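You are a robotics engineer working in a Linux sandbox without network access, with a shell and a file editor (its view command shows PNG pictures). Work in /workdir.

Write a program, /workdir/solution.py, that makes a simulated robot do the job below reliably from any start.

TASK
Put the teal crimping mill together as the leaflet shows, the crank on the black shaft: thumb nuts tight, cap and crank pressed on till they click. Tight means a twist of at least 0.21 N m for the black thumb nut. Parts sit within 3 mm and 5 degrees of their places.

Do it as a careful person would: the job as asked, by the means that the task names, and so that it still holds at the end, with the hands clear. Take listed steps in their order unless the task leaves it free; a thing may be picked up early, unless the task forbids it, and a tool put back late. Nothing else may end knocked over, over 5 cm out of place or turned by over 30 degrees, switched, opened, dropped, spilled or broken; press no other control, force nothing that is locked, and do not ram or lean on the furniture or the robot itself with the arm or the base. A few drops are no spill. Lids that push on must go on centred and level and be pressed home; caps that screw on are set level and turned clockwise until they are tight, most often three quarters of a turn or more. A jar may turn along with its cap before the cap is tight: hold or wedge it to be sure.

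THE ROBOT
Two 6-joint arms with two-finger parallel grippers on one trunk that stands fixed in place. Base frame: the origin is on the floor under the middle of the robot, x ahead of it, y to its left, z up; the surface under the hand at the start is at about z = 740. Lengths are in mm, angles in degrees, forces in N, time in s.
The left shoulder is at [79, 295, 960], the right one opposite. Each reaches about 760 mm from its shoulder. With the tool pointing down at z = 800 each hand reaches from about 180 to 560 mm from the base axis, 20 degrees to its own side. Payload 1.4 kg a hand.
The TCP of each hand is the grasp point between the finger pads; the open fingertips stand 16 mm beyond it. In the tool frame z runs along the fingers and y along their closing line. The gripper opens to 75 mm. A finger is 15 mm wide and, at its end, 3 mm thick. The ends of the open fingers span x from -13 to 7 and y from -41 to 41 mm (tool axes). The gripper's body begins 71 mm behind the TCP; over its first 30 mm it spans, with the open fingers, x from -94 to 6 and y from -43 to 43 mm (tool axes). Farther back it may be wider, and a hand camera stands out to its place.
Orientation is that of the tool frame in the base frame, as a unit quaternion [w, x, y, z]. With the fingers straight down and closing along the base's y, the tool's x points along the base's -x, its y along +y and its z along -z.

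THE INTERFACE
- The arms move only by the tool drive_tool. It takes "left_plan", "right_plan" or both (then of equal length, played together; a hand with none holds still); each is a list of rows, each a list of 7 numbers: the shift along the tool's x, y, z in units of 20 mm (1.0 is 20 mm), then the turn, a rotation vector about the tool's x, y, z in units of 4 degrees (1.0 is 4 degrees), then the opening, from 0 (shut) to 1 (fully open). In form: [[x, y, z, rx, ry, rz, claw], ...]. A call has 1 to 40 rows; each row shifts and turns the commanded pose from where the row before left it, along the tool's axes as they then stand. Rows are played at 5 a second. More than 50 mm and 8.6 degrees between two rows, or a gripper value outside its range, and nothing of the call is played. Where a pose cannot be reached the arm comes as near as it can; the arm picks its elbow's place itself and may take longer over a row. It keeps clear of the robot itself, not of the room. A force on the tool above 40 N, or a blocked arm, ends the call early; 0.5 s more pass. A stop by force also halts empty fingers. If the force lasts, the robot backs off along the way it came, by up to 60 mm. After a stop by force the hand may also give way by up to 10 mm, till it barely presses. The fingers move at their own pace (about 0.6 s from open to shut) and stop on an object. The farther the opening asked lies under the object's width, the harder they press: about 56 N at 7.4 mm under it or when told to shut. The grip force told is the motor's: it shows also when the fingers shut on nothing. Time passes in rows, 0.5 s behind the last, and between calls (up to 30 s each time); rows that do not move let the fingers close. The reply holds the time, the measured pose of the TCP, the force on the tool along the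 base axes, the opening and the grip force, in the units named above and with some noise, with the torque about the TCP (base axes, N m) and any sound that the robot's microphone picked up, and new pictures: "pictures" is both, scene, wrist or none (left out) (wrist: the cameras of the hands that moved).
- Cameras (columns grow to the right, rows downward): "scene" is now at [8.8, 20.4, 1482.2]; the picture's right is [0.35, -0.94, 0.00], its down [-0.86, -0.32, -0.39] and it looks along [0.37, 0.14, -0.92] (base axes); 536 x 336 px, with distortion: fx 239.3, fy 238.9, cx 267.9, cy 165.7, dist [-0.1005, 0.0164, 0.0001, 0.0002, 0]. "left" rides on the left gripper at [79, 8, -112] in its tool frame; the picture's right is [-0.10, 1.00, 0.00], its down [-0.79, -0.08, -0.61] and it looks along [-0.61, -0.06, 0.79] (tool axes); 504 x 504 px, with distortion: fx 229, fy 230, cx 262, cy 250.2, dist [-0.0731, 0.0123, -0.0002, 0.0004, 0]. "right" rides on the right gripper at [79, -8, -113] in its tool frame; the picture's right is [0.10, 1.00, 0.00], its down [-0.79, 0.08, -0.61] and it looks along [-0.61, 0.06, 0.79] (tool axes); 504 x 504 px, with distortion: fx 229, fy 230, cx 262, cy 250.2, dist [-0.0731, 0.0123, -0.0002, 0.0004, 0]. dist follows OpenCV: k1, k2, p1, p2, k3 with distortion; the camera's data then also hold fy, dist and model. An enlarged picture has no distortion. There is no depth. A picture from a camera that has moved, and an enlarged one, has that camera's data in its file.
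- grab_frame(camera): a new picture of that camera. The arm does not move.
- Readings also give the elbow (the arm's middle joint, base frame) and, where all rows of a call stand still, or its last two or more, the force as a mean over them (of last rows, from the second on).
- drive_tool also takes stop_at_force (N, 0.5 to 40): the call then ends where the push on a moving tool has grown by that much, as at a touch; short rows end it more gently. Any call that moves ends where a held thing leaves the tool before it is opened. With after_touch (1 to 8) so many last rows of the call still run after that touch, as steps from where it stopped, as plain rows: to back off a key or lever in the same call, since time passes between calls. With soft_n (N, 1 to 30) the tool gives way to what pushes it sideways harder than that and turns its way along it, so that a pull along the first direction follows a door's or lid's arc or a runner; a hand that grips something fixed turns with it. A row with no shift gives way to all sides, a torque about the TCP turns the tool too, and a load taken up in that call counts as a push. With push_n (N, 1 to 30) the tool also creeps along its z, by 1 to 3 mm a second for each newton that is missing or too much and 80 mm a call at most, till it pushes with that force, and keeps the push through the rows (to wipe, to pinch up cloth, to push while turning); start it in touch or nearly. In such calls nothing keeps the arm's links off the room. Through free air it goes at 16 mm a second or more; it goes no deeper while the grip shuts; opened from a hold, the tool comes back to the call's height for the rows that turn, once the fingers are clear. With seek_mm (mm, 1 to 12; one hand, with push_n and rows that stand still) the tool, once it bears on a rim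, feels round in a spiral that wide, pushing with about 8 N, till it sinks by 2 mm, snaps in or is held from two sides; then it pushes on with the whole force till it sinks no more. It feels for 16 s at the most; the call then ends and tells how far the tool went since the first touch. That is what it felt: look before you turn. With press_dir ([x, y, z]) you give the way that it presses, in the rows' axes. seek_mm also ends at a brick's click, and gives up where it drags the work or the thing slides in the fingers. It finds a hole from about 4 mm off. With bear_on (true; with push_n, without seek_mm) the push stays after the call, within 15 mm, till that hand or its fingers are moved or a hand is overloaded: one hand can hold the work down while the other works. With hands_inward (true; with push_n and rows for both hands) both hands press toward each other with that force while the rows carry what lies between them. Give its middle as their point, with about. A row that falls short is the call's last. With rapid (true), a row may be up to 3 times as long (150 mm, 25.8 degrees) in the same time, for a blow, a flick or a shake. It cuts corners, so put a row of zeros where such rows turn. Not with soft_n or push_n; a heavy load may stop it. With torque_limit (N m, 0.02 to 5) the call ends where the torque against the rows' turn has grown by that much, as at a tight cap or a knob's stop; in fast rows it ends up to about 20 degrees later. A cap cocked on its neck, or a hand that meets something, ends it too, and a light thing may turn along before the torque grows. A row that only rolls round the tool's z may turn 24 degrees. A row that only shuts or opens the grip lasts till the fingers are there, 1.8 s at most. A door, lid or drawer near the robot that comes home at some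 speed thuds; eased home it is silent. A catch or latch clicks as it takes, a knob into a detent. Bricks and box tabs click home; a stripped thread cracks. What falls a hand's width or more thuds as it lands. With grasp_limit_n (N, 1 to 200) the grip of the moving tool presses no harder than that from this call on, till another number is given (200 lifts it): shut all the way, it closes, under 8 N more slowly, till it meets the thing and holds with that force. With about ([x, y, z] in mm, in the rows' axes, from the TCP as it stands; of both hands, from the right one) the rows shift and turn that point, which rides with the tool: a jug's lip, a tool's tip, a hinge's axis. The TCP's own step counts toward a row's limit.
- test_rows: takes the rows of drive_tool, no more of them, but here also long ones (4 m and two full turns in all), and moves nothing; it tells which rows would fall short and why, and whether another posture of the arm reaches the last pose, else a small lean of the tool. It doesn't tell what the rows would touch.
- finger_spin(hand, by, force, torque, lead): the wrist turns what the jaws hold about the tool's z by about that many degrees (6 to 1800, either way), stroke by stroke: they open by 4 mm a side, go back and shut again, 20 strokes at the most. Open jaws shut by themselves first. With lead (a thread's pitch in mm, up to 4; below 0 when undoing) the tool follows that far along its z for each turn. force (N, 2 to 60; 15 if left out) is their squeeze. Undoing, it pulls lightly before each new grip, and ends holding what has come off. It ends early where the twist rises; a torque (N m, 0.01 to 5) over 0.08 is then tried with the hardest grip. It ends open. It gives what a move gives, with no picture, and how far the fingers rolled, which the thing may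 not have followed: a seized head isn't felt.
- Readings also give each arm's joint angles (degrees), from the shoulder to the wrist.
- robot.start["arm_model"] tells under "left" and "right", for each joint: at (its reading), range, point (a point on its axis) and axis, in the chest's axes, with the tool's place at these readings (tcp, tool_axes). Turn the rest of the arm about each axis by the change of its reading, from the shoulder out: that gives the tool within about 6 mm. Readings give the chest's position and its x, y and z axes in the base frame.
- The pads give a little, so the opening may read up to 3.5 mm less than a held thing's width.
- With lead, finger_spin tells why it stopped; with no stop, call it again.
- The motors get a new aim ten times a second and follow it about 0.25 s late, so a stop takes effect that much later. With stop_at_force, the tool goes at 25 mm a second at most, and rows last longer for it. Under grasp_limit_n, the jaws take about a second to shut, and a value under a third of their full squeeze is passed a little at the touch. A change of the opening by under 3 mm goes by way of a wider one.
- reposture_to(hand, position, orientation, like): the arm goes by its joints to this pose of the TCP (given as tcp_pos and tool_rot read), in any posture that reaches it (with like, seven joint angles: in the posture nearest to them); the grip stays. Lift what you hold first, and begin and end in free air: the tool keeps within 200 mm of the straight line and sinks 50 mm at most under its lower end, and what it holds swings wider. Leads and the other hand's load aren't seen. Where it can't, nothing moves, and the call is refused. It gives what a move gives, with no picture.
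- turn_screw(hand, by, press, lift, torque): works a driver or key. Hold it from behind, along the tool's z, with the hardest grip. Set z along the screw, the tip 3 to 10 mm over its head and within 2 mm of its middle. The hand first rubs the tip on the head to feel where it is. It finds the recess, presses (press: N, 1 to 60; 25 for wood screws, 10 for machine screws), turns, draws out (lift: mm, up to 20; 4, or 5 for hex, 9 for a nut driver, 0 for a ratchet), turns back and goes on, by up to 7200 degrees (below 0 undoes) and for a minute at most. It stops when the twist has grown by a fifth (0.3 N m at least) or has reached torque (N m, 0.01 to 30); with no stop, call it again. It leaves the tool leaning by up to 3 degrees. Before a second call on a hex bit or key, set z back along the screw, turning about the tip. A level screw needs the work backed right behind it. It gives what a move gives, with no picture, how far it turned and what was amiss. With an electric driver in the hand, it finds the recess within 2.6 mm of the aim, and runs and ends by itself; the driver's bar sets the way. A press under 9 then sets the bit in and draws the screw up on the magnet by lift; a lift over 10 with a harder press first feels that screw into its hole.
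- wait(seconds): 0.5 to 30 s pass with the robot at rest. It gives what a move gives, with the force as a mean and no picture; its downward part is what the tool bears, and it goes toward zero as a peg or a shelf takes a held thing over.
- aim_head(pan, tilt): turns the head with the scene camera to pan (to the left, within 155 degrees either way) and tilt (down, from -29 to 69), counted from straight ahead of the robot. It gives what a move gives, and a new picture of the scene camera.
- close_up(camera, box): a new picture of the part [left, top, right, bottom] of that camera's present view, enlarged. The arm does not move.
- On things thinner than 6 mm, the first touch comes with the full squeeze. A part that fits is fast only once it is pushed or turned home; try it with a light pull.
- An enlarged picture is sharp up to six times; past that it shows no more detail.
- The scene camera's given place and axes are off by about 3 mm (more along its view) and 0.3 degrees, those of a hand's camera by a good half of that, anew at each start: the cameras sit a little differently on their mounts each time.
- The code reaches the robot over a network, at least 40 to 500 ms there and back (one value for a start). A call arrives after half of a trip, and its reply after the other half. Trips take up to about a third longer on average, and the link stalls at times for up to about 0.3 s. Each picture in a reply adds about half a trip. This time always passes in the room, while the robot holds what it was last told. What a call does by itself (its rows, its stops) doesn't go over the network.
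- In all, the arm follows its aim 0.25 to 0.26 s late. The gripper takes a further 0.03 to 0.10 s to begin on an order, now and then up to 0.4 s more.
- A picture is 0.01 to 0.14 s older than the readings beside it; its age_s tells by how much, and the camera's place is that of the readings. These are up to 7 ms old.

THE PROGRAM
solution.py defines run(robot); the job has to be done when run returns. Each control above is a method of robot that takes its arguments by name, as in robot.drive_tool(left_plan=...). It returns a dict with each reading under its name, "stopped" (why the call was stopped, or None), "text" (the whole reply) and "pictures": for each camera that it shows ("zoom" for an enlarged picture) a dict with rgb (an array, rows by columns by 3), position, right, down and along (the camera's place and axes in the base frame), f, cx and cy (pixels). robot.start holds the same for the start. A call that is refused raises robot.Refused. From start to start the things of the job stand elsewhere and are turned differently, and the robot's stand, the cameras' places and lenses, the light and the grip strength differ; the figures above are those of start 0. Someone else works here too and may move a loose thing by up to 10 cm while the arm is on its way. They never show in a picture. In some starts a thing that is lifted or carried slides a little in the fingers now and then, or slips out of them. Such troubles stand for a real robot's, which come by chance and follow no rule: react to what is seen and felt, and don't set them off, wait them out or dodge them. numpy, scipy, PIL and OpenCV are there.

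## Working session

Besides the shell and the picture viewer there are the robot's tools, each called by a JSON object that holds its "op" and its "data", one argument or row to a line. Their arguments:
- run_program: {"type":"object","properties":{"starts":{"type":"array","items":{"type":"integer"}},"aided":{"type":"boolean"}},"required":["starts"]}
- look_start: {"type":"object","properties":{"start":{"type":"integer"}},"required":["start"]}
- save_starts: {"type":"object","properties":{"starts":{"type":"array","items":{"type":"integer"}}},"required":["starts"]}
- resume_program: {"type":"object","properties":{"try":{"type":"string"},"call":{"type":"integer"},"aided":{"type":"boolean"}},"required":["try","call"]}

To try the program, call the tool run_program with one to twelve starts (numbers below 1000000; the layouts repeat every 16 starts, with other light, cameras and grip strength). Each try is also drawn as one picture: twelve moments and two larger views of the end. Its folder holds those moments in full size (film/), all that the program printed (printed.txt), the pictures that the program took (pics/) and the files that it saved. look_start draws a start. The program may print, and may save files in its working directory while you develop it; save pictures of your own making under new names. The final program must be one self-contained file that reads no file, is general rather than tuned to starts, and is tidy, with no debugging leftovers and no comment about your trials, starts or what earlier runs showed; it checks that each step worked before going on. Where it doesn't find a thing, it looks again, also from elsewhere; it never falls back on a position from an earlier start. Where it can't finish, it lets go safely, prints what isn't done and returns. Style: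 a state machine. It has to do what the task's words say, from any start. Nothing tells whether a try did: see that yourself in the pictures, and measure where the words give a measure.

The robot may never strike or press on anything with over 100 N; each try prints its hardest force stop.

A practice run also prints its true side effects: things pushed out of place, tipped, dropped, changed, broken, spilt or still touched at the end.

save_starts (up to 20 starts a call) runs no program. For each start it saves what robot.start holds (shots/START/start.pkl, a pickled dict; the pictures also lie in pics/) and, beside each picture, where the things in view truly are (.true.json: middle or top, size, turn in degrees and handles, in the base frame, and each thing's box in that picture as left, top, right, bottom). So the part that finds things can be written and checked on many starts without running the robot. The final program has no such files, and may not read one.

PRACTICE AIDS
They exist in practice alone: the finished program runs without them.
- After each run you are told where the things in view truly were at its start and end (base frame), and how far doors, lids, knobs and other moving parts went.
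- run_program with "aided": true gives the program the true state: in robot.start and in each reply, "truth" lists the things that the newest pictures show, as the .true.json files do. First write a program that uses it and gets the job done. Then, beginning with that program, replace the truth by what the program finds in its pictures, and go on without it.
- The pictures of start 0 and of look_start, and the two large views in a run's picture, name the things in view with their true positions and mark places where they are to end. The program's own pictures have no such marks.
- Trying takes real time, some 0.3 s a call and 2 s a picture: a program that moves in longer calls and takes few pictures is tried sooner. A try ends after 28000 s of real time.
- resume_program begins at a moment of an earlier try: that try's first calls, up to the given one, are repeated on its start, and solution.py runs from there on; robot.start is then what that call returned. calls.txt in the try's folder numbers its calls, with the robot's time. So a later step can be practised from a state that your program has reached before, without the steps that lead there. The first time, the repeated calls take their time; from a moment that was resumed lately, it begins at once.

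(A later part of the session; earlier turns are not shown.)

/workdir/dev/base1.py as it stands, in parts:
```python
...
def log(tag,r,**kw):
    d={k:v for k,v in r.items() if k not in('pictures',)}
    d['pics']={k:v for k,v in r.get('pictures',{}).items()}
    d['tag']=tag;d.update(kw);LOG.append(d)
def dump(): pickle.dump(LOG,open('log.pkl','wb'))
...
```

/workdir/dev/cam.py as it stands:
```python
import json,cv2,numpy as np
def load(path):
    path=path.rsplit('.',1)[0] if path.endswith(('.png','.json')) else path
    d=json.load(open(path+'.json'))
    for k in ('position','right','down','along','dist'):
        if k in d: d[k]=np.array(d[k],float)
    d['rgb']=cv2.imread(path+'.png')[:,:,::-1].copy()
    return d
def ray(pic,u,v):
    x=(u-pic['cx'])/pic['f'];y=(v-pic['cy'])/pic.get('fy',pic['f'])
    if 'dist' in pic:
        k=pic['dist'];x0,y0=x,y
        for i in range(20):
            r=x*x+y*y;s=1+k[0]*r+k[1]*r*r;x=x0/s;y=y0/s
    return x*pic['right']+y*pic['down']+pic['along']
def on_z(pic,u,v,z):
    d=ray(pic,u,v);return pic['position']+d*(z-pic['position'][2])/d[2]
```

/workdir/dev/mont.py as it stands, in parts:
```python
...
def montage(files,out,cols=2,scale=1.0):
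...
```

View /tmp/m.png

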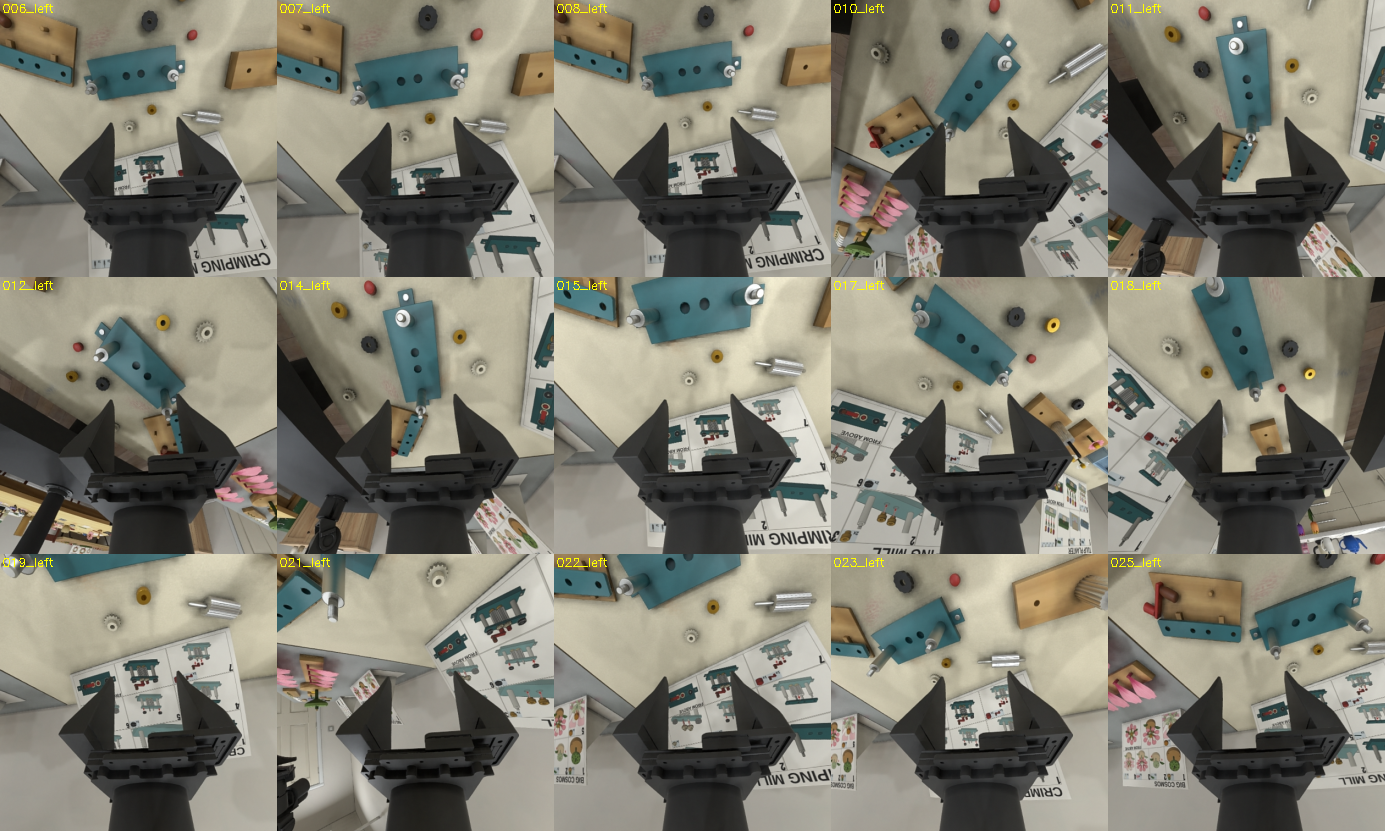

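```bash
cd /workdir && head -8 runs/007_start0/printed.txt; python3 - <<'EOF'
import pickle,numpy as np
L=pickle.load(open('/workdir/runs/007_start0/log.pkl','rb'))
for e in L:
    if e['tag']=='right' and e['k'] in(0,) or e['tag']=='left' and e['k']==12:
        print('\n'.join(l for l in e['text'].split('\n') if not l.startswith(('left_','right_','chest','head'))))
from scipy.spatial.transform import Rotation as Rot
def R_of(q): return Rot.from_quat([q[1],q[2],q[3],q[0]]).as_matrix()
am=L[0]['arm_model']
def fk(m,q):
    R=np.eye(3);t=np.zeros(3)
    for p,a,q0,qi in zip(m['point'],m['axis'],m['at'],q):
        a=np.array(a);p=np.array(p)
        if not a.any(): continue
        Q=Rot.from_rotvec(a/np.linalg.norm(a)*np.radians(qi-q0)).as_matrix()
        t=t+R@(p-Q@p);R=R@Q
    return R@np.array(m['tcp'])+t+[0,0,960],R@np.array(m['tool_axes']).T
np.set_printoptions(precision=2,suppress=True)
for e in L[2:]:
    h=e['tag'];p,R=fk(am[h],e[h+'_joint angles'])
    if e['k']%3==0: print(h,p-e[h+'_tcp_pos'],np.degrees(Rot.from_matrix(R@R_of(e[h+'_tool_rot']).T).as_rotvec()))
for h in am:
    m=am[h]
    # points at zero config
    R=np.eye(3);t=np.zeros(3)
    for p,a,q0,qi in zip(m['point'],m['axis'],m['at'],[0,0,0,90,0,90,0]):
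        a=np.array(a);p=np.array(p)
        if not a.any(): continue
        print(h,R@p+t,R@a)
        Q=Rot.from_rotvec(a/np.linalg.norm(a)*np.radians(qi-q0)).as_matrix()
        t=t+R@(p-Q@p);R=R@Q
    print(fk(m,[0,0,0,90,0,90,0]))
EOF
```

```text
left 0 [-1.   3.2 -0.9] [-0.3  0.5  0. ] None [32.7, 49.0, 0.0, 49.0, 82.2, 89.5, 32.7] [-4.8, 2.6, -0.8]
left 1 [-0.8  1.1 -2.9] [-0.1  0.8  0. ] None [32.9, 49.8, 0.0, 57.1, 73.7, 89.5, 32.9] [0.7, -0.3, 0.3]
left 2 [2.1 0.  3.8] [-0.9 -0.5  0. ] None [32.9, 49.1, 0.0, 47.4, 82.6, 89.5, 32.8] [-3.4, 2.9, -0.4]
left 3 [ 0.3  1.6 -2. ] [0.1 0.3 0.7] None [41.0, 48.3, 0.0, 57.3, 74.8, 89.9, -3.3] [3.1, -2.0, 0.9]
left 4 [ 0.   3.1 -1.3] [0.4 0.4 0.5] None [45.6, 46.1, 0.0, 60.9, 73.6, 89.9, -43.9] [-3.9, 3.0, -2.2]
left 5 [ 0.2  2.4 -0.3] [0.2 0.4 0.3] None [46.5, 37.1, 0.0, 76.0, 67.3, 89.9, -83.2] [0.7, -1.1, -0.6]
left 6 [-0.1  0.3  1.8] [-0.5 -0.3 -0.8] None [45.9, 45.2, 0.0, 61.7, 72.6, 89.9, -44.8] [-1.2, 2.4, -0.9]
left 7 [ 23.8 -15.7  -0.8] [-3.8 -6.1 -0.7] None [31.4, 60.1, 0.0, 32.0, 80.7, 90.0, 30.7] [-2.9, 1.2, -2.2]
t: 35.4
left hand out of reach, approached as far as the arm can: row 8 (row 8: the arm can't take that pose from this posture; short by 8.0 mm and 6.0 degrees)
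left joints allow a turn about the tool's z of: [0.0, -100.0]
t: 46.7
right hand out of reach, approached as far as the arm can: row 15 (row 15: joint 4 at its end (1 is at the shoulder); short by 10.0 mm and 0.0 degrees)
right joints allow a turn about the tool's z of: [80.0, 0.0]
left [ 0.29  0.01 -0.54] [ 0.03 -0.02  0.  ]
left [-0.07  0.15 -0.46] [0.06 0.05 0.01]
left [ 0.45  0.21 -0.2 ] [0.06 0.05 0.11]
left [ 0.38 -0.08  0.36] [-0.   -0.07 -0.1 ]
left [ 0.07 -0.03  0.1 ] [-0.07  0.03  0.01]
right [-0.27 -0.05  0.09] [ 0.05 -0.03 -0.02]
right [-0.34  0.36  0.41] [-0.03 -0.04  0.05]
right [ 0.47 -0.28 -0.12] [-0.09 -0.1  -0.12]
right [0.08 0.16 0.18] [ 0.03 -0.   -0.03]
right [-0.31  0.19 -0.2 ] [ 0.03 -0.01  0.05]
left [ 60.  300.  -40.9] [ 0.  0. -1.]
left [ 80.03 299.94   0.  ] [-0.  1.  0.]
left [ 80.04 299.95 264.03] [-0.  1.  0.]
left [325.04 300.01 323.97] [-0.  1.  0.]
left [399.02 300.05 363.46] [0. 0. 1.]
left [434.34 300.05 323.93] [-1. -0.  0.]
(array([ 565.3 ,  300.02, 1239.98]), array([[-0., -0.,  1.],
       [ 0.,  1.,  0.],
       [-1.,  0., -0.]]))
right [  60.  -300.   -40.9] [0. 0. 1.]
right [  79.96 -300.      0.  ] [-0.  1.  0.]
right [  79.99 -299.97  263.97] [-0.  1. -0.]
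right [ 325.03 -299.97  323.99] [-0.  1. -0.]
right [ 398.96 -299.97  363.52] [ 0.  0. -1.]
right [ 434.33 -299.99  323.92] [1. 0. 0.]
(array([ 565.33, -299.89, 1239.94]), array([[ 0.,  0.,  1.],
       [-0.,  1.,  0.],
       [-1., -0.,  0.]]))
```

```bash
cd /workdir
cat > dev/fit0.py <<'EOF'
import numpy as np, cv2
from scipy.spatial.transform import Rotation as Rot
from scipy.ndimage import map_coordinates
def R_of(q): return Rot.from_quat([q[1],q[2],q[3],q[0]]).as_matrix()
def T_of(R,p):
    T=np.eye(4);T[:3,:3]=R;T[:3,3]=p;return T
def ortho(R):
    u,_,v=np.linalg.svd(R);return u@v
class View:
    def __init__(s,pic):
        s.rgb=pic['rgb'];s.f=np.array([pic['f'],pic.get('fy',pic['f'])]);s.c=np.array([pic['cx'],pic['cy']])
        s.k=np.array(pic.get('dist',[0]*5),float)
        s.T=T_of(ortho(np.array([pic['right'],pic['down'],pic['along']]).T),pic['position'])
        s.img=cv2.GaussianBlur(s.rgb.astype(np.float32),(0,0),0.6)
    def pix(s,P):
        z=np.maximum(P[...,2],1e-3);x=P[...,0]/z;y=P[...,1]/z;r=np.minimum(x*x+y*y,4);k=s.k
        g=1+r*(k[0]+r*k[1])
        return np.stack([x*g+2*k[2]*x*y+k[3]*(r+2*x*x),y*g+k[2]*(r+2*y*y)+2*k[3]*x*y],-1)*s.f+s.c
    def sample(s,uv):
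        return cv2.remap(s.img,uv[...,0].astype(np.float32),uv[...,1].astype(np.float32),cv2.INTER_LINEAR,borderMode=cv2.BORDER_REPLICATE)
def ap(T,P): return P@T[:3,:3].T+T[:3,3]
def seg(a,b,n):
    a=np.array(a,float);b=np.array(b,float);t=(np.arange(n)+.5)[:,None]/n
    return a+(b-a)*t,np.tile((b-a)/np.linalg.norm(b-a),(n,1))
def circ(c,r,n):
    a=np.arange(n)*2*np.pi/n
    return np.array(c)+r*np.stack([np.cos(a),np.sin(a),0*a],1),np.stack([-np.sin(a),np.cos(a),0*a],1)
def sil(c,r,z0,z1,eye,n):
    d=eye[:2]-np.array(c);L=np.linalg.norm(d);a0=np.arctan2(d[1],d[0]);da=np.arccos(min(r/L,1))
    out=[]
    for a in(a0+da,a0-da):
        p=np.array(c)+r*np.array([np.cos(a),np.sin(a)]);out.append(seg([*p,z0],[*p,z1],n))
    return out
def hit_cyl(P,eye,c,r,z0,z1):
    D=eye-P;o=P[:,:2]-c;a=(D[:,:2]**2).sum(1)+1e-12;b=(o*D[:,:2]).sum(1);q=b*b-a*((o*o).sum(1)-r*r)
    s=np.sqrt(np.maximum(q,0));dz=np.where(abs(D[:,2])<1e-9,1e-9,D[:,2]);ta=(z0-P[:,2])/dz;tb=(z1-P[:,2])/dz
    return (q>0)&(np.maximum.reduce([(-b-s)/a,np.minimum(ta,tb),0*a])<np.minimum.reduce([(-b+s)/a,np.maximum(ta,tb),0*a+1]))
def hit_box(P,eye,lo,hi):
    D=eye-P;D=np.where(abs(D)<1e-9,1e-9,D);a=(lo-P)/D;b=(hi-P)/D
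    return np.maximum(np.minimum(a,b).max(1),0)<np.minimum(np.maximum(a,b).min(1),1)
EOF
cat > dev/geo_mill.py <<'EOF'
import sys,pickle;sys.path.insert(0,'/workdir/dev')
from fit0 import *
from scipy.optimize import least_squares
np.set_printoptions(precision=2,suppress=True,linewidth=170)
G0=dict(L=85,W=40,H=16,hy=15,hr=7.4,py=64,pr=9,ph=90,sr=4,sh=108,tl=103,tw=12,th=3)
def model(g,eye):
    L,W,H=g['L'],g['W'],g['H'];E=[]
    for s in(1,-1):
        E+=[seg([s*W,-L,H],[s*W,L,H],24),seg([-W,s*L,H],[W,s*L,H],14),seg([s*W,-L,0],[s*W,L,0],24),seg([-W,s*L,0],[-14,s*L,0],5),seg([14,s*L,0],[W,s*L,0],5)]
        E+=[circ([0,s*g['hy'],H],g['hr'],20),circ([0,s*g['py'],g['ph']],g['pr'],20),circ([0,s*g['py'],g['sh']],g['sr'],12)]
        E+=sil([0,s*g['py']],g['pr'],H+10,g['ph'],eye,10)+sil([0,s*g['py']],g['sr'],g['ph']+2,g['sh']-2,eye,4)
        E+=[seg([-g['tw'],s*g['tl'],g['th']],[g['tw'],s*g['tl'],g['th']],5),seg([g['tw'],s*L,g['th']],[g['tw'],s*g['tl'],g['th']],4),seg([-g['tw'],s*L,g['th']],[-g['tw'],s*g['tl'],g['th']],4)]
    return np.vstack([e[0] for e in E]),np.vstack([e[1] for e in E])
def visible(g,P,eye):
    h=hit_box(P,eye,np.array([-g['W'],-g['L'],0])+.3,np.array([g['W'],g['L'],g['H']])-.3)
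    for s in(1,-1):
        h|=hit_cyl(P,eye,[0,s*g['py']],g['pr']-.3,0,g['ph']-.3)|hit_cyl(P,eye,[0,s*g['py']],g['sr']-.3,0,g['sh']-.3)
    return ~h
def measure(v,C,g,rng,hand=True):
    eye=np.linalg.inv(C)[:3,3];P,D=model(g,eye);ok=visible(g,P,eye)
    Pc=ap(C,P);uv=v.pix(Pc);t=v.pix(ap(C,P+D*.1))-uv;t/=np.linalg.norm(t,axis=1)[:,None]+1e-9;n=np.stack([t[:,1],-t[:,0]],1)
    h,w=v.rgb.shape[:2];ok&=(Pc[:,2]>20)&(uv>3).all(1)&(uv<[w-4,h-4]).all(1)
    s=np.arange(-rng-1,rng+1.01,.5);prof=sum(v.sample(uv[:,None]+s[None,:,None]*n[:,None]+k*t[:,None]) for k in(-1,0,1))/3
    gr=np.linalg.norm(prof[:,2:]-prof[:,:-2],axis=2);s=s[1:-1]
    sc=np.sqrt(gr)*np.exp(-.5*(s/rng)**2);pk=(gr[:,1:-1]>=gr[:,2:])&(gr[:,1:-1]>=gr[:,:-2]);i=np.argmax(sc[:,1:-1]*pk,1)+1;r=np.arange(len(i))
    a,b,c=gr[r,i-1],gr[r,i],gr[r,i+1];off=s[i]+.5*np.clip(.5*(a-c)/(a-2*b+c-1e-6),-1,1)
    ok&=(b>5)&pk[r,i-1]
    if hand: ok&=~((prof.max(2).min(1)<60)&((prof.max(2)-prof.min(2))[r,prof.max(2).argmin(1)]<8)&(uv[:,1]>200))
    return ok,uv+n*off[:,None],n
def upd(C,x): return C@T_of(Rot.from_rotvec(x[:3]/100).as_matrix(),x[3:])
def res(v,C,g,m):
    ok,q,n=m;P,_=model(g,np.linalg.inv(C)[:3,3]);return ((v.pix(ap(C,P[ok]))-q[ok])*n[ok]).sum(1)
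def teal(rgb):
    r,g,b=[rgb[...,i].astype(float) for i in range(3)];return ((g>1.35*r)&(b>1.35*r)&(g>25)).astype(np.uint8)
def coarse(v,C,g):
    m=cv2.GaussianBlur(teal(v.rgb).astype(np.float32),(0,0),2)
    X,Y=np.meshgrid(np.linspace(-36,36,8),np.linspace(-81,81,16));I=np.stack([X.ravel(),Y.ravel(),X.ravel()*0+16],1)
    O=np.vstack([seg(a,b,n)[0] for a,b,n in(([-50,-85,8],[-50,85,8],20),([50,-85,8],[50,85,8],20),([-40,-95,8],[40,-95,8],10),([-40,95,8],[40,95,8],10))])
    best=(-9,None)
    for dx in range(-30,31,4):
      for dy in range(-30,31,4):
        for a in(-5,0,5):
            C2=upd(C,np.array([0,0,a*1.745,dx,dy,0]))
            f=lambda P:map_coordinates(m,v.pix(ap(C2,P))[:,::-1].T,order=1).mean()
            s=f(I)-f(O)
            if s>best[0]:best=(s,C2)
    return best[1]
def fit(v,C,g,rs=(8,6,4,3,2,2),hand=True):
    for rng in rs:
        m=measure(v,C,g,rng,hand)
        C=upd(C,least_squares(lambda x:np.r_[res(v,upd(C,x),g,m),x*.01],np.zeros(6),loss='cauchy',f_scale=rng/5).x)
    r=res(v,C,g,m);return C,m,r
def draw(v,C,g,sc=2):
    im=cv2.resize(v.rgb[:,:,::-1],None,fx=sc,fy=sc,interpolation=cv2.INTER_CUBIC);eye=np.linalg.inv(C)[:3,3];P,_=model(g,eye);P=P[visible(g,P,eye)]
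    for u in v.pix(ap(C,P)): cv2.circle(im,tuple(np.int32((u+.5)*sc-.5+.5)),1,(0,0,255),-1)
    return im
if __name__=='__main__':
    L=pickle.load(open('/workdir/runs/007_start0/log.pkl','rb'))
    M=T_of(np.eye(3),[381.5,42.5,740]);g=dict(G0);S=[]
    for e in L[1:]:
        h=e['tag'];v=View(e['pics']['zoom' if h=='scene' else h]);C=np.linalg.inv(v.T)@M
        u=v.pix(ap(C,np.array([[0,-60,16.],[0,60,16.]])))
        if (u<15).any() or (u>520).any(): continue
        if h!='scene': C=coarse(v,C,g)
        C,m,r=fit(v,C,g,hand=h!='scene');S.append([e,v,C,m])
    keys=[k for k in g if k!='L']
    for it in range(3):
        from scipy.sparse import lil_matrix
        def F(x):
            g2=dict(g);g2.update(zip(keys,x[:len(keys)]));x=x[len(keys):]
            return np.concatenate([res(v,upd(C,x[6*i:6*i+6]),g2,m) for i,(e,v,C,m) in enumerate(S)])
        sp=lil_matrix((sum(s[3][0].sum() for s in S),len(keys)+6*len(S)));sp[:,:len(keys)]=1;o=0
        for i,s in enumerate(S): n=s[3][0].sum();sp[o:o+n,len(keys)+6*i:len(keys)+6*i+6]=1;o+=n
        x=least_squares(F,np.r_[[g[k] for k in keys],np.zeros(6*len(S))],loss='cauchy',f_scale=.3,jac_sparsity=sp,max_nfev=25).x
        g.update(zip(keys,x));print({k:round(float(a),2) for k,a in g.items()})
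        for i,s in enumerate(S):
            s[2],s[3],r=fit(s[1],upd(s[2],x[len(keys)+6*i:len(keys)+6*i+6]),g,(4,3,2),s[0]['tag']!='scene')
    for e,v,C,m in S:
        r=res(v,C,g,m);h=e['tag']
        if h=='scene': print('scene',(v.T@C)[:3]);continue
        Tt=T_of(R_of(e[h+'_tool_rot']),e[h+'_tcp_pos']);true=M@np.linalg.inv(C)@np.linalg.inv(v.T)@Tt
        print(h,e['k'],len(r),'%.2f'%np.median(abs(r)),true[:3,3]-Tt[:3,3],np.degrees(Rot.from_matrix(true[:3,:3]@Tt[:3,:3].T).as_rotvec()),np.int32(e[h+'_joint angles']))
    pickle.dump((g,[(e,C) for e,v,C,m in S]),open('/tmp/mill.pkl','wb'))
    from mont import montage
    montage([draw(s[1],s[2],g)[:500,150:850] for s in (S[0],S[2],S[4],S[9])],'/tmp/m.png',2)
EOF
time python3 dev/geo_mill.py
```

```text
{'L': 85.0, 'W': 40.12, 'H': 16.33, 'hy': 15.03, 'hr': 7.47, 'py': 63.88, 'pr': 8.86, 'ph': 88.76, 'sr': 3.9, 'sh': 107.79, 'tl': 102.87, 'tw': 12.17, 'th': 2.8}
{'L': 85.0, 'W': 40.16, 'H': 16.51, 'hy': 15.02, 'hr': 7.48, 'py': 63.86, 'pr': 8.88, 'ph': 88.33, 'sr': 3.86, 'sh': 107.59, 'tl': 102.67, 'tw': 12.28, 'th': 2.62}
{'L': 85.0, 'W': 40.18, 'H': 16.55, 'hy': 15.02, 'hr': 7.48, 'py': 63.88, 'pr': 8.88, 'ph': 88.13, 'sr': 3.87, 'sh': 107.39, 'tl': 102.5, 'tw': 12.3, 'th': 2.55}
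scene [[  1.     0.    -0.01 383.39]
 [ -0.     1.    -0.01  42.96]
 [  0.01   0.01   1.   737.95]]
left 0 255 0.15 [ 7.66  9.81 -2.32] [ 2.13  2.02 -2.49] [32 49  0 49 82 89 32]
left 1 253 0.17 [ 6.96 11.22 -1.11] [ 2.57  2.5  -2.38] [32 49  0 57 73 89 32]
left 2 253 0.17 [ 8.34  9.6  -3.65] [ 2.24  1.97 -2.4 ] [32 49  0 47 82 89 32]
left 3 215 0.18 [ 7.38 19.15 -0.2 ] [-0.59  0.63 -2.29] [41 48  0 57 74 89 -3]
left 4 240 0.22 [12.07  9.09 -3.59] [ 2.9   1.71 -2.28] [ 45  46   0  60  73  89 -43]
left 5 255 0.24 [ 9.01  8.92 -3.81] [ 3.    1.47 -2.09] [ 46  37   0  76  67  89 -83]
left 6 241 0.24 [10.08  7.32 -2.67] [ 3.1   1.63 -3.03] [ 45  45   0  61  72  89 -44]
left 7 204 0.24 [ 4.68  8.85 -5.38] [ 2.74  1.76 -2.95] [31 60  0 32 80 90 30]
left 8 224 0.15 [10.81  4.72  4.07] [ 1.41  1.24 -3.  ] [28 35  0 77 66 90 72]
left 9 197 0.15 [ 3.95  9.89 -3.51] [ 1.64  2.58 -2.92] [ 28  25   0  94  60  90 107]
left 13 272 0.18 [14.1   3.64  5.75] [ 2.69  2.47 -2.17] [ 20  18   0 100  47  87   7]
left 14 253 0.25 [11.51 13.77 -4.86] [ 3.55  1.54 -2.46] [50 38  0 64 62 95 37]
right 0 266 0.21 [ 5.12 -2.86 -0.78] [-3.22 -0.11  2.24] [38 54  0 38 85 89 37]
right 1 258 0.17 [ 4.57 -2.91  3.06] [-3.54 -0.06  2.34] [38 52  0 50 77 89 37]
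right 2 259 0.22 [ 1.64 -5.91  0.5 ] [-3.74  0.25  2.23] [38 52  0 39 85 89 37]
right 3 245 0.16 [ 8.48 -5.68  2.57] [-3.46 -0.59  1.99] [45 53  0 45 80 90  1]
right 4 250 0.20 [11.65 -5.34  3.07] [-3.47 -0.76  2.11] [ 50  51   0  49  78  90 -39]
right 5 218 0.15 [13.38 -2.14  2.4 ] [-3.04 -1.17  1.98] [ 51  41   0  67  71  90 -78]
right 6 248 0.17 [10.66 -2.18  3.17] [-3.65 -0.99  2.93] [ 50  50   0  50  78  90 -39]
right 7 211 0.30 [-1.2  -8.79 -0.58] [-1.25 -3.96  2.35] [43 60  0 32 84 90 -2]
right 8 262 0.16 [ 2.66 -2.03  1.53] [-3.63  0.14  2.74] [35 43  0 65 71 90 35]
right 9 195 0.50 [  6.69 -12.01  -8.6 ] [1.46 1.31 3.6 ] [31 33  0 81 64 89 66]
right 13 257 0.24 [10.39 -0.31  5.42] [-3.07 -0.77  1.93] [ 25  36   0  72  60  79 -31]
right 14 256 0.24 [10.25 -8.35 -0.89] [-3.54 -1.55  1.99] [57 18  0 95 50 86  1]
real	2m47.706s
user	2m42.773s
sys	0m0.726s
```

View /tmp/m.png

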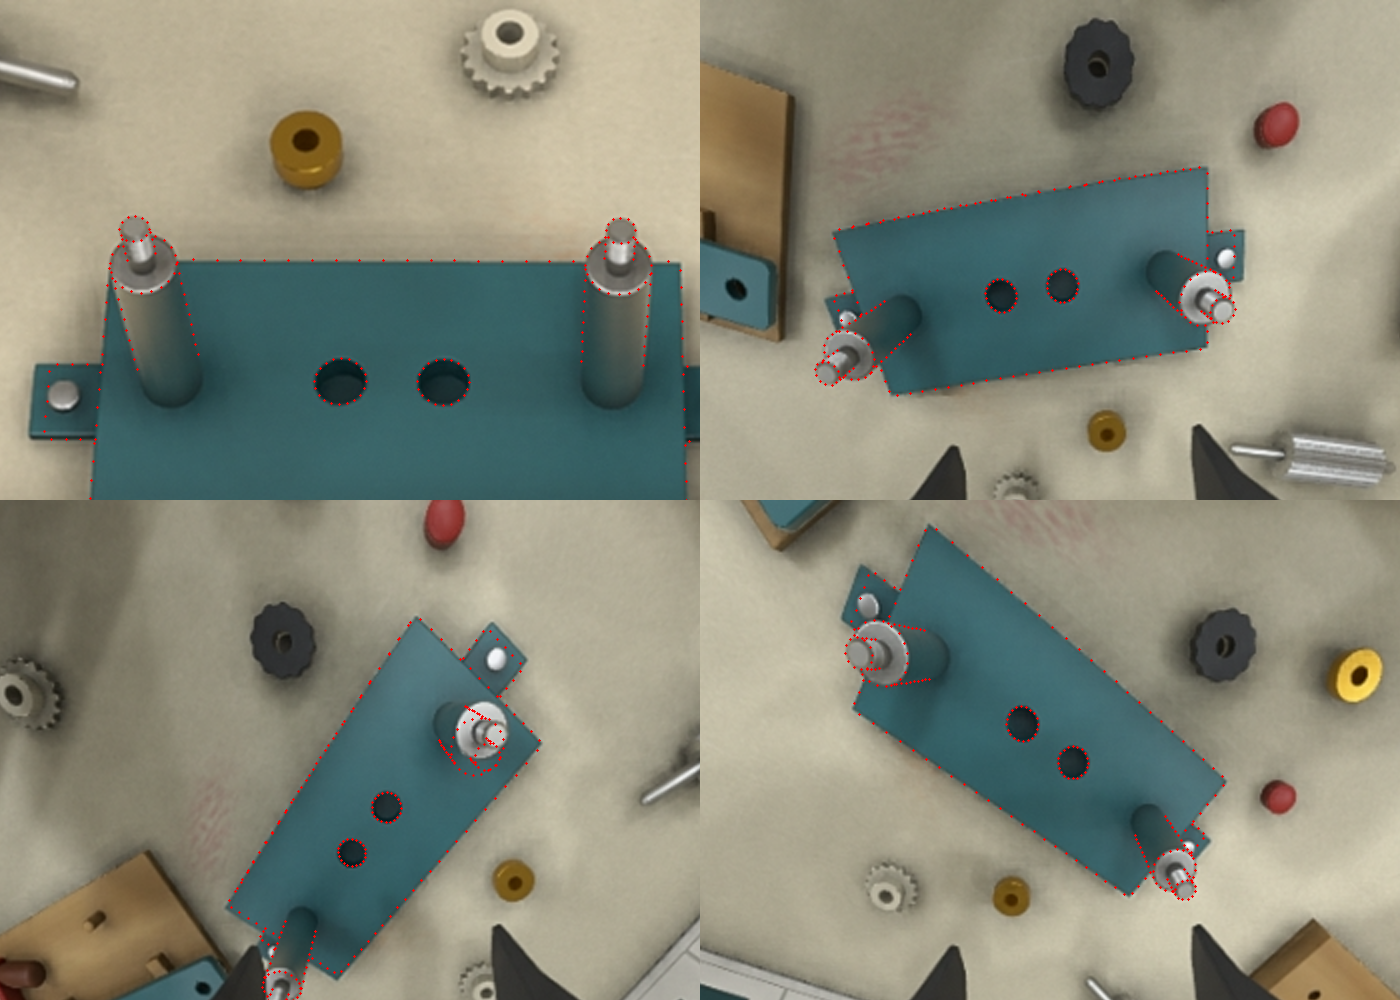

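```bash
cd /workdir && cat > dev/errmodel.py <<'EOF'
import sys,pickle;sys.path.insert(0,'/workdir/dev')
from fit0 import *
import geo_mill as gm
from scipy.optimize import least_squares
np.set_printoptions(precision=2,suppress=True,linewidth=170)
L=pickle.load(open('/workdir/runs/007_start0/log.pkl','rb'));am=L[0]['arm_model']
g,S=pickle.load(open('/tmp/mill.pkl','rb'));g.update(W=40,H=16.3,hy=15,hr=7.5,py=64,pr=8.9,ph=88,sr=3.9,sh=107.5,tl=105,tw=13,th=3)
IDX=[0,1,3,4,5,6]
def fk(m,q,full=False):
    R=np.eye(3);t=np.zeros(3);A=[];Ps=[]
    for j,qi in zip(IDX,q):
        a=np.array(m['axis'][j]);p=np.array(m['point'][j]);A.append(R@a);Ps.append(R@p+t+[0,0,960])
        Q=Rot.from_rotvec(a/np.linalg.norm(a)*np.radians(qi-m['at'][j])).as_matrix()
        t=t+R@(p-Q@p);R=R@Q
    T=T_of(R@ortho(np.array(m['tool_axes']).T),R@np.array(m['tcp'])+t+[0,0,960])
    return (T,np.array(A),np.array(Ps)) if full else T
def grav(m,q):
    T,A,P=fk(m,q,True)
    ms=[(1,1.4,(P[1]+P[2])/2),(2,1.0,(P[2]+P[3])/2),(3,.45,P[3]*.5+P[4]*.5),(4,.4,P[5]),(5,.8,P[5]*.6+T[:3,3]*.4)]
    return np.array([sum(A[j]@np.cross(c-P[j],[0,0,-9.81e-3*w]) for k,w,c in ms if k>=j) for j in range(6)])
def diff(A,B): return np.r_[A[:3,3]-B[:3,3],np.degrees(Rot.from_matrix(A[:3,:3]@B[:3,:3].T).as_rotvec())]
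M=T_of(np.eye(3),[381.5,42.5,740])
def qfit(m,e,h):
    q=np.array(e[h+'_joint angles'])[IDX];return q
for h in('left','right'):
    m=am[h];D=[];prev=None
    for e in L[2:]:
        if e['tag']!=h: continue
        q=np.array(e[h+'_joint angles'])[IDX];e['dq']=np.zeros(6) if prev is None else q-prev;prev=q
    for e,C in S:
        if e['tag']!=h: continue
        e=[x for x in L[2:] if x['tag']==h and x['k']==e['k']][0]
        v=View(e['pics'][h]);q=np.array(e[h+'_joint angles'])[IDX]
        Tt=T_of(R_of(e[h+'_tool_rot']),e[h+'_tcp_pos'])
        D.append(dict(v=v,q=q,Tt=Tt,C=C,X=np.linalg.inv(Tt)@v.T,g=grav(m,q),k=e['k'],F=fk(m,q),dq=e['dq']))
    def pred(x,d):
        dq=x[:6]+x[6:12]*d['g']+x[12:18]*np.tanh(d['dq']/1.)
        return np.linalg.inv(M@T_of(Rot.from_rotvec(x[21:24],degrees=True).as_matrix(),x[18:21]))@fk(m,d['q']+dq)@np.linalg.inv(d['F'])@d['Tt']@d['X']@T_of(Rot.from_rotvec(x[27:30],degrees=True).as_matrix(),x[24:27])
    for name,fl,bl in(('off',1e-4,1e-4),('flex',1,1e-4),('flex',1,1e-4),('flex+back',1,.5)):
        sg=np.r_[[3]*6,[fl]*6,[bl]*6,3,3,1,.1,.1,.3,[1.5]*3,[.2]*3]
        F=lambda x:np.concatenate([diff(pred(x,d),np.linalg.inv(d['C']))/[.7,.7,.7,.2,.2,.2] for d in D]+[x/sg])
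        x=least_squares(F,np.zeros(30),loss='soft_l1',x_scale=sg).x
        for d in D:
            C=np.linalg.inv(pred(x,d))
            for rng in(5,4,3,2,2):
                ok,qq,n=gm.measure(d['v'],C,g,rng);P=gm.model(g,np.linalg.inv(C)[:3,3])[0][ok]
                C=gm.upd(C,least_squares(lambda y:np.r_[((d['v'].pix(ap(gm.upd(C,y),P))-qq[ok])*n[ok]).sum(1),y*.02],np.zeros(6),loss='cauchy',f_scale=rng/5).x)
            d['C']=C
        R=np.array([diff(pred(x,d),np.linalg.inv(d['C'])) for d in D])
        print(h,name,'rms',np.sqrt((R**2).mean(0)),'\n  off',x[:6],'flex',x[6:12],'back',x[12:18],'\n  mill',x[18:24],'cam',x[24:])
    for d,r in zip(D,R): print(d['k'],r,d['g'])
EOF
time python3 dev/errmodel.py
```

```text
left off rms [3.83 3.34 2.38 0.83 1.17 0.35] 
  off [-0.2   1.77 -2.47  3.66  0.68 -2.33] flex [-0.  0. -0.  0. -0.  0.] back [-0. -0.  0. -0. -0. -0.] 
  mill [-10.68  -2.51  -0.25  -0.12   0.     0.37] cam [-0.36 -0.11  2.28  0.15 -0.01  0.02]
left flex rms [4.74 2.85 2.5  0.7  1.76 0.36] 
  off [-0.19 -0.07  0.84  3.24  0.72 -2.5 ] flex [ 0.    0.09 -0.38  0.91 -0.6   0.  ] back [-0. -0.  0. -0. -0. -0.] 
  mill [-12.23  -1.09  -0.1   -0.08   0.01   0.23] cam [ 0.52 -0.52  3.3   0.11 -0.04 -0.04]
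left flex rms [3.69 4.   2.14 0.95 0.82 0.38] 
  off [-1.24 -3.41  1.93  0.65  0.87 -3.8 ] flex [ 0.    0.21  0.25  0.14 -0.35  0.04] back [-0. -0.  0. -0. -0. -0.] 
  mill [-11.69   9.25  -0.07  -0.06   0.02  -0.04] cam [ 0.3   1.81 -0.23  0.06 -0.17 -0.11]
left flex+back rms [2.29 5.23 1.61 1.09 0.4  0.7 ] 
  off [-0.7   0.25 -4.03  2.39  0.69 -3.22] flex [ 0.    0.07  0.66  0.28 -0.64  0.09] back [-0.26 -0.15  0.01 -0.11  0.   -0.13] 
  mill [-9.46  2.25  0.25  0.    0.01  0.02] cam [-0.4   1.86 -0.12  0.12  0.03  0.06]
0 [ 0.63  0.59 -0.19 -0.03  0.36 -0.11] [ 0.   11.81  5.26 -0.04  0.08 -0.  ]
1 [-0.1   0.25 -1.43 -0.34 -0.11 -0.14] [ 0.   11.89  5.26 -0.05  0.08 -0.  ]
2 [ 0.43  0.12  0.23  0.05  0.4  -0.11] [ 0.   11.84  5.28  0.    0.08 -0.  ]
3 [ 0.06 -0.06 -0.83 -0.04  0.09  0.06] [ 0.   11.73  5.25 -0.06 -0.01 -0.  ]
4 [-1.37  0.71  0.2   0.05 -0.01  0.05] [ 0.   11.53  5.28 -0.03 -0.09 -0.  ]
5 [ 0.41 -0.06 -0.1  -0.15  0.03 -0.18] [ 0.   10.54  5.31  0.06 -0.14 -0.  ]
6 [-0.63  1.02  0.04 -0.57 -0.19  0.27] [ 0.   11.47  5.32  0.01 -0.1   0.  ]
7 [ 1.51  0.08  1.15 -0.09  0.38  0.04] [ 0.   12.93  5.41  0.2   0.07 -0.01]
8 [-3.57  0.48  1.91  0.25 -1.09 -0.92] [ 0.   10.35  5.29  0.05  0.13 -0.  ]
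9 [-1.07 -2.33 -0.31  0.31 -0.13  0.13] [0.   8.9  5.23 0.12 0.13 0.  ]
13 [ -6.61 -17.9    4.64   3.7   -0.27   2.18] [ 0.    8.31  5.54  0.4   0.05 -0.01]
14 [-0.24 -0.55 -1.26 -0.02 -0.34  0.19] [ 0.   11.2   5.76  0.44  0.   -0.01]
right off rms [1.46 0.91 1.15 0.3  0.33 0.32] 
  off [ 1.46  0.31 -0.94  2.62  2.53 -0.83] flex [ 0. -0. -0.  0. -0.  0.] back [-0.  0. -0.  0.  0. -0.] 
  mill [-16.03  -0.55   0.2    0.03   0.06  -0.19] cam [-0.42 -2.5  -0.89  0.13 -0.2  -0.1 ]
right flex rms [0.91 0.97 1.01 0.31 0.29 0.31] 
  off [ 1.43 -0.62  2.68  2.14  2.37 -0.96] flex [-0.    0.04 -0.52  0.08 -0.08  0.05] back [-0.  0. -0. -0.  0. -0.] 
  mill [-16.28  -1.69   0.02   0.11   0.05  -0.12] cam [-1.09 -2.79 -1.16  0.02 -0.27 -0.09]
right flex rms [0.92 1.14 1.02 0.32 0.29 0.31] 
  off [ 1.42 -0.6   2.6   2.15  2.39 -0.98] flex [ 0.    0.04 -0.51  0.1  -0.11  0.05] back [-0.  0. -0. -0.  0. -0.] 
  mill [-16.12  -1.75   0.01   0.1    0.04  -0.12] cam [-1.07 -2.76 -1.14  0.03 -0.27 -0.09]
right flex+back rms [0.87 1.05 1.06 0.32 0.29 0.14] 
  off [ 1.26  0.54  1.04  1.86  2.45 -1.06] flex [ 0.   -0.01 -0.26  0.01 -0.1   0.06] back [-0.18  0.04  0.01  0.01 -0.03 -0.21] 
  mill [-14.01  -1.49  -0.09   0.1    0.04  -0.12] cam [-1.09 -0.78 -3.19  0.09 -0.24 -0.09]
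0 [-1.18  0.19  1.45 -0.33  0.09  0.01] [ 0.   12.29  5.26  0.04  0.09 -0.  ]
1 [-0.36 -0.9  -1.99  0.1   0.03  0.06] [ 0.   12.14  5.3  -0.02  0.09 -0.  ]
2 [ 1.76  2.37 -0.41  0.14 -0.23  0.02] [ 0.   12.16  5.26  0.05  0.09 -0.  ]
3 [-0.08 -0.14 -0.2  -0.02 -0.01  0.  ] [ 0.   12.21  5.25 -0.05  0.    0.  ]
4 [-0.22 -0.01  0.24  0.3  -0.2  -0.04] [ 0.   12.08  5.3  -0.01 -0.09  0.  ]
5 [ 0.98  1.    1.64 -0.15  0.29  0.12] [ 0.   11.11  5.35  0.05 -0.14 -0.  ]
6 [-0.36 -1.94 -0.73  0.42  0.05 -0.2 ] [ 0.   12.02  5.32  0.01 -0.09  0.  ]
7 [-0.23  0.81  1.87 -0.38  0.26  0.08] [ 0.   12.79  5.28  0.07 -0.01  0.  ]
8 [ 1.14 -1.04 -0.08  0.14 -0.03  0.03] [ 0.   11.23  5.28 -0.02  0.08 -0.  ]
9 [ 0.24 -0.28  0.06  0.01  0.09  0.24] [ 0.   10.06  5.25  0.03  0.13 -0.  ]
13 [-1.32  0.1  -0.72 -0.72  0.86 -0.05] [ 0.   10.76  5.61  0.31  0.09 -0.01]
14 [ 0.4   0.43  0.09  0.37 -0.1  -0.33] [ 0.    8.46  5.65  0.42  0.06 -0.01]
real	1m6.005s
user	1m4.899s
sys	0m0.367s
```

```bash
mkdir -p /workdir/dev/src && cd /workdir
cat > dev/src/a_math.py <<'EOF'
"""Assemble the teal crimping mill with two arms, guided by the head and hand cameras."""
import math

import cv2
import numpy as np
from scipy.ndimage import gaussian_filter1d
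from scipy.spatial.transform import Rotation

# ---------------------------------------------------------------- geometry

BENCH = 740.0
UP = np.array([0.0, 0.0, 1.0])


def unit(v):
    v = np.asarray(v, float)
    return v / (np.linalg.norm(v, axis=-1, keepdims=True) + 1e-12)


def frame(rot=None, pos=(0, 0, 0)):
    pose = np.eye(4)
    if rot is not None:
        pose[:3, :3] = rot
    pose[:3, 3] = pos
    return pose


def shift(x=0.0, y=0.0, z=0.0):
    return frame(None, (x, y, z))


def rotation(vec):
    """Rotation matrix of a rotation vector given in degrees."""
    return cv2.Rodrigues(np.radians(np.asarray(vec, float)))[0]


def turn(x=0.0, y=0.0, z=0.0):
    return frame(rotation((x, y, z)))


def rotvec(rot):
    return Rotation.from_matrix(rot[:3, :3]).as_rotvec(degrees=True)


def inverse(pose):
    return frame(pose[:3, :3].T, -pose[:3, :3].T @ pose[:3, 3])


def apply(pose, points):
    return np.asarray(points, float) @ pose[:3, :3].T + pose[:3, 3]


def nudged(pose, step):
    """The pose shifted by step[:3] and turned about its own origin by step[3:], in the outer axes."""
    return frame(rotation(step[3:6]) @ pose[:3, :3], pose[:3, 3] + step[:3])


def difference(a, b):
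    """The step that takes pose b to pose a."""
    return np.r_[a[:3, 3] - b[:3, 3], rotvec(a[:3, :3] @ b[:3, :3].T)]


def nearest_rotation(matrix):
    u, _, v = np.linalg.svd(matrix)
    return u @ v


def angle(a, b):
    return math.degrees(math.acos(np.clip(unit(a) @ unit(b), -1, 1)))


def heading(vec):
    return math.degrees(math.atan2(vec[1], vec[0]))


def wrap(degrees):
    return (degrees + 180) % 360 - 180


def tool_pose(pos, yaw=0.0, tilt=0.0):
    """Fingers down, leaning by tilt toward the heading yaw, with the closing line level."""
    return shift(*pos) @ turn(z=yaw) @ turn(y=180 - tilt)


EOF
cat > dev/src/b_kin.py <<'EOF'
# -------------------------------------------------------------- kinematics

class Kinematics:
    """Closed-form model of one arm: swing, shoulder, elbow, wrist pitch, wrist yaw, roll."""

    JOINTS = [0, 1, 3, 4, 5, 6]
    STRAIGHT = np.array([0, 0, 90, 0, 90, 0.0])

    def __init__(self, model, chest):
        self.points = apply(chest, np.array(model["point"])[self.JOINTS])
        self.axes = unit(np.array(model["axis"])[self.JOINTS]) @ chest[:3, :3].T
        self.at = np.array(model["at"])[self.JOINTS]
        self.tool = chest @ frame(nearest_rotation(np.array(model["tool_axes"]).T), model["tcp"])
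        self.low, self.high = np.array(model["range"])[self.JOINTS].T
        tool, axes, points = self.chain(self.STRAIGHT)
        self.side = -np.sign(axes[0][2])
        self.base = np.r_[points[0][:2], points[1][2]]
        self.offset = points[1][0] - points[0][0]
        self.upper = points[2][2] - points[1][2]
        self.fore = (points[3] - points[2])[[0, 2]]
        self.link = points[4][0] - points[3][0]
        self.wrist = apply(inverse(tool), [points[4][0], points[5][1], points[5][2]])

    def chain(self, q):
        """Tool pose, joint axes and a point on each axis."""
        rot, pos, axes, points = np.eye(3), np.zeros(3), [], []
        for point, axis, change in zip(self.points, self.axes, q - self.at):
            axes.append(rot @ axis)
            points.append(rot @ point + pos)
            step = rotation(axis * change)
            pos = pos + rot @ (point - step @ point)
            rot = rot @ step
        return frame(rot, pos) @ self.tool, np.array(axes), np.array(points)

    def forward(self, q):
        return self.chain(q)[0]

    def solve(self, poses):
        """Joint angles for tool poses, with the elbow and wrist-pitch points; NaN out of reach."""
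        x, z = poses[..., :3, 0], poses[..., :3, 2]
        wrist = poses[..., :3, :3] @ self.wrist + poses[..., :3, 3] - self.base
        swing = np.arctan2(wrist[..., 1], wrist[..., 0])
        out = np.stack([np.cos(swing), np.sin(swing), 0 * swing], -1)
        across = np.cross(UP, out)
        pitch = np.arctan2(-z[..., 2], (z * out).sum(-1))
        yaw = np.arcsin(np.clip((z * across).sum(-1), -1, 1))
        normal = np.sin(pitch)[..., None] * out + np.cos(pitch)[..., None] * UP
        roll = np.arctan2((np.cross(-normal, x) * z).sum(-1), -(normal * x).sum(-1))
        r = np.hypot(wrist[..., 0], wrist[..., 1]) - self.offset - self.link * np.cos(pitch)
        h = wrist[..., 2] + self.link * np.sin(pitch)
        span, fore = np.hypot(r, h), np.hypot(*self.fore)
        with np.errstate(invalid="ignore"):
            lean = np.arctan2(r, h) - np.arccos((span ** 2 + self.upper ** 2 - fore ** 2) / (2 * span * self.upper))
        er, eh = self.upper * np.sin(lean), self.upper * np.cos(lean)
        dip = np.arctan2(eh - h, r - er) + math.atan2(self.fore[1], self.fore[0])
        q = np.stack([-self.side * swing, lean, dip - lean, pitch - dip, self.side * yaw, -self.side * roll], -1)
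        elbow = self.base + out * (er + self.offset)[..., None] + UP * eh[..., None]
        knuckle = self.base + out * (r + self.offset)[..., None] + UP * h[..., None]
        return np.degrees(q) + self.STRAIGHT, elbow, knuckle

    def margin(self, q):
        """Degrees left to the nearest end of a joint or to the stretched elbow."""
        room = np.minimum(q - self.low, self.high - q)
        room[..., 2] = np.minimum(room[..., 2], (q[..., 2] - 22) / 2)
        return np.nan_to_num(room.min(-1), nan=-99)


EOF
cat dev/src/a_math.py dev/src/b_kin.py > /tmp/t.py; cat >> /tmp/t.py <<'EOF'
import pickle
np.set_printoptions(precision=2,suppress=True,linewidth=170)
L=pickle.load(open('/workdir/runs/007_start0/log.pkl','rb'))
for h in('left','right'):
    k=Kinematics(L[0]['arm_model'][h],frame(np.array(L[0]['chest axes']).T,L[0]['chest position']))
    print(k.base,k.offset,k.upper,k.fore,k.link,k.wrist,k.side)
    E=[]
    for e in L[2:]:
        q=e[h+'_tool_rot'];T=frame(Rotation.from_quat([*q[1:],q[0]]).as_matrix(),e[h+'_tcp_pos'])
        E.append(k.solve(T)[0]-np.array(e[h+'_joint angles'])[k.JOINTS])
    print(np.abs(E).max(0))
print(tool_pose([0,0,0],0,20))
import sys;sys.path.insert(0,'/workdir/dev')
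from cam import *
p=load('/workdir/runs/004_start0/pics/005_zoom');print(on_z(p,196,44,758),on_z(p,159,295,756),on_z(p,28,250,753))
for s in range(16):
    st=pickle.load(open(f'/workdir/shots/{s}/start.pkl','rb'));print(st['chest position'],st['pictures']['left']['f'],st['pictures']['left']['cx'],st['pictures']['scene']['f'],end='; ')
EOF
python3 /tmp/t.py
```

```text
[ 59.9 300.  959.9] 20.03389064555055 264.02668401383073 [245.    59.94] 73.97995665214631 [ -43.95    0.03 -166.27] 1.0
[0.08 0.17 0.36 0.16 0.14 0.09]
[  59.9 -300.   959.9] 19.958456820025482 263.9706575906549 [245.04  60.02] 73.93149522451273 [ -43.99   -0.09 -166.37] -1.0
[0.09 0.83 1.73 0.92 0.13 0.1 ]
[[-0.94  0.    0.34  0.  ]
 [ 0.    1.    0.    0.  ]
 [-0.34  0.   -0.94  0.  ]
 [ 0.    0.    0.    1.  ]]
[462.78  70.6  758.  ] [302.21  84.53 756.  ] [330.2  160.16 753.  ]
[-0.1, -0.0, 959.9] 229.0 262.0 239.3; [0.2, 0.2, 960.1] 229.0 262.0 281.3; [-0.1, 0.0, 959.9] 229.0 262.0 283.1; [0.0, -0.0, 960.0] 229.0 262.0 308.8; [0.1, -0.1, 960.0] 229.0 262.0 295.7; [0.1, 0.0, 960.1] 229.0 262.0 279.9; [-0.0, 0.0, 959.9] 229.0 262.0 255.1; [0.1, 0.0, 960.0] 229.0 262.0 239.8; [0.0, -0.0, 959.9] 229.0 262.0 261.9; [-0.0, -0.0, 960.1] 229.0 262.0 268.8; [0.0, 0.1, 960.0] 229.0 262.0 258.4; [-0.1, -0.1, 959.9] 229.0 262.0 262.6; [-0.0, -0.0, 959.8] 229.0 262.0 303.9; [0.0, 0.1, 960.1] 229.0 262.0 289.8; [-0.1, 0.1, 959.8] 229.0 262.0 241.4; [0.0, -0.0, 960.0] 229.0 262.0 265.2; 
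```

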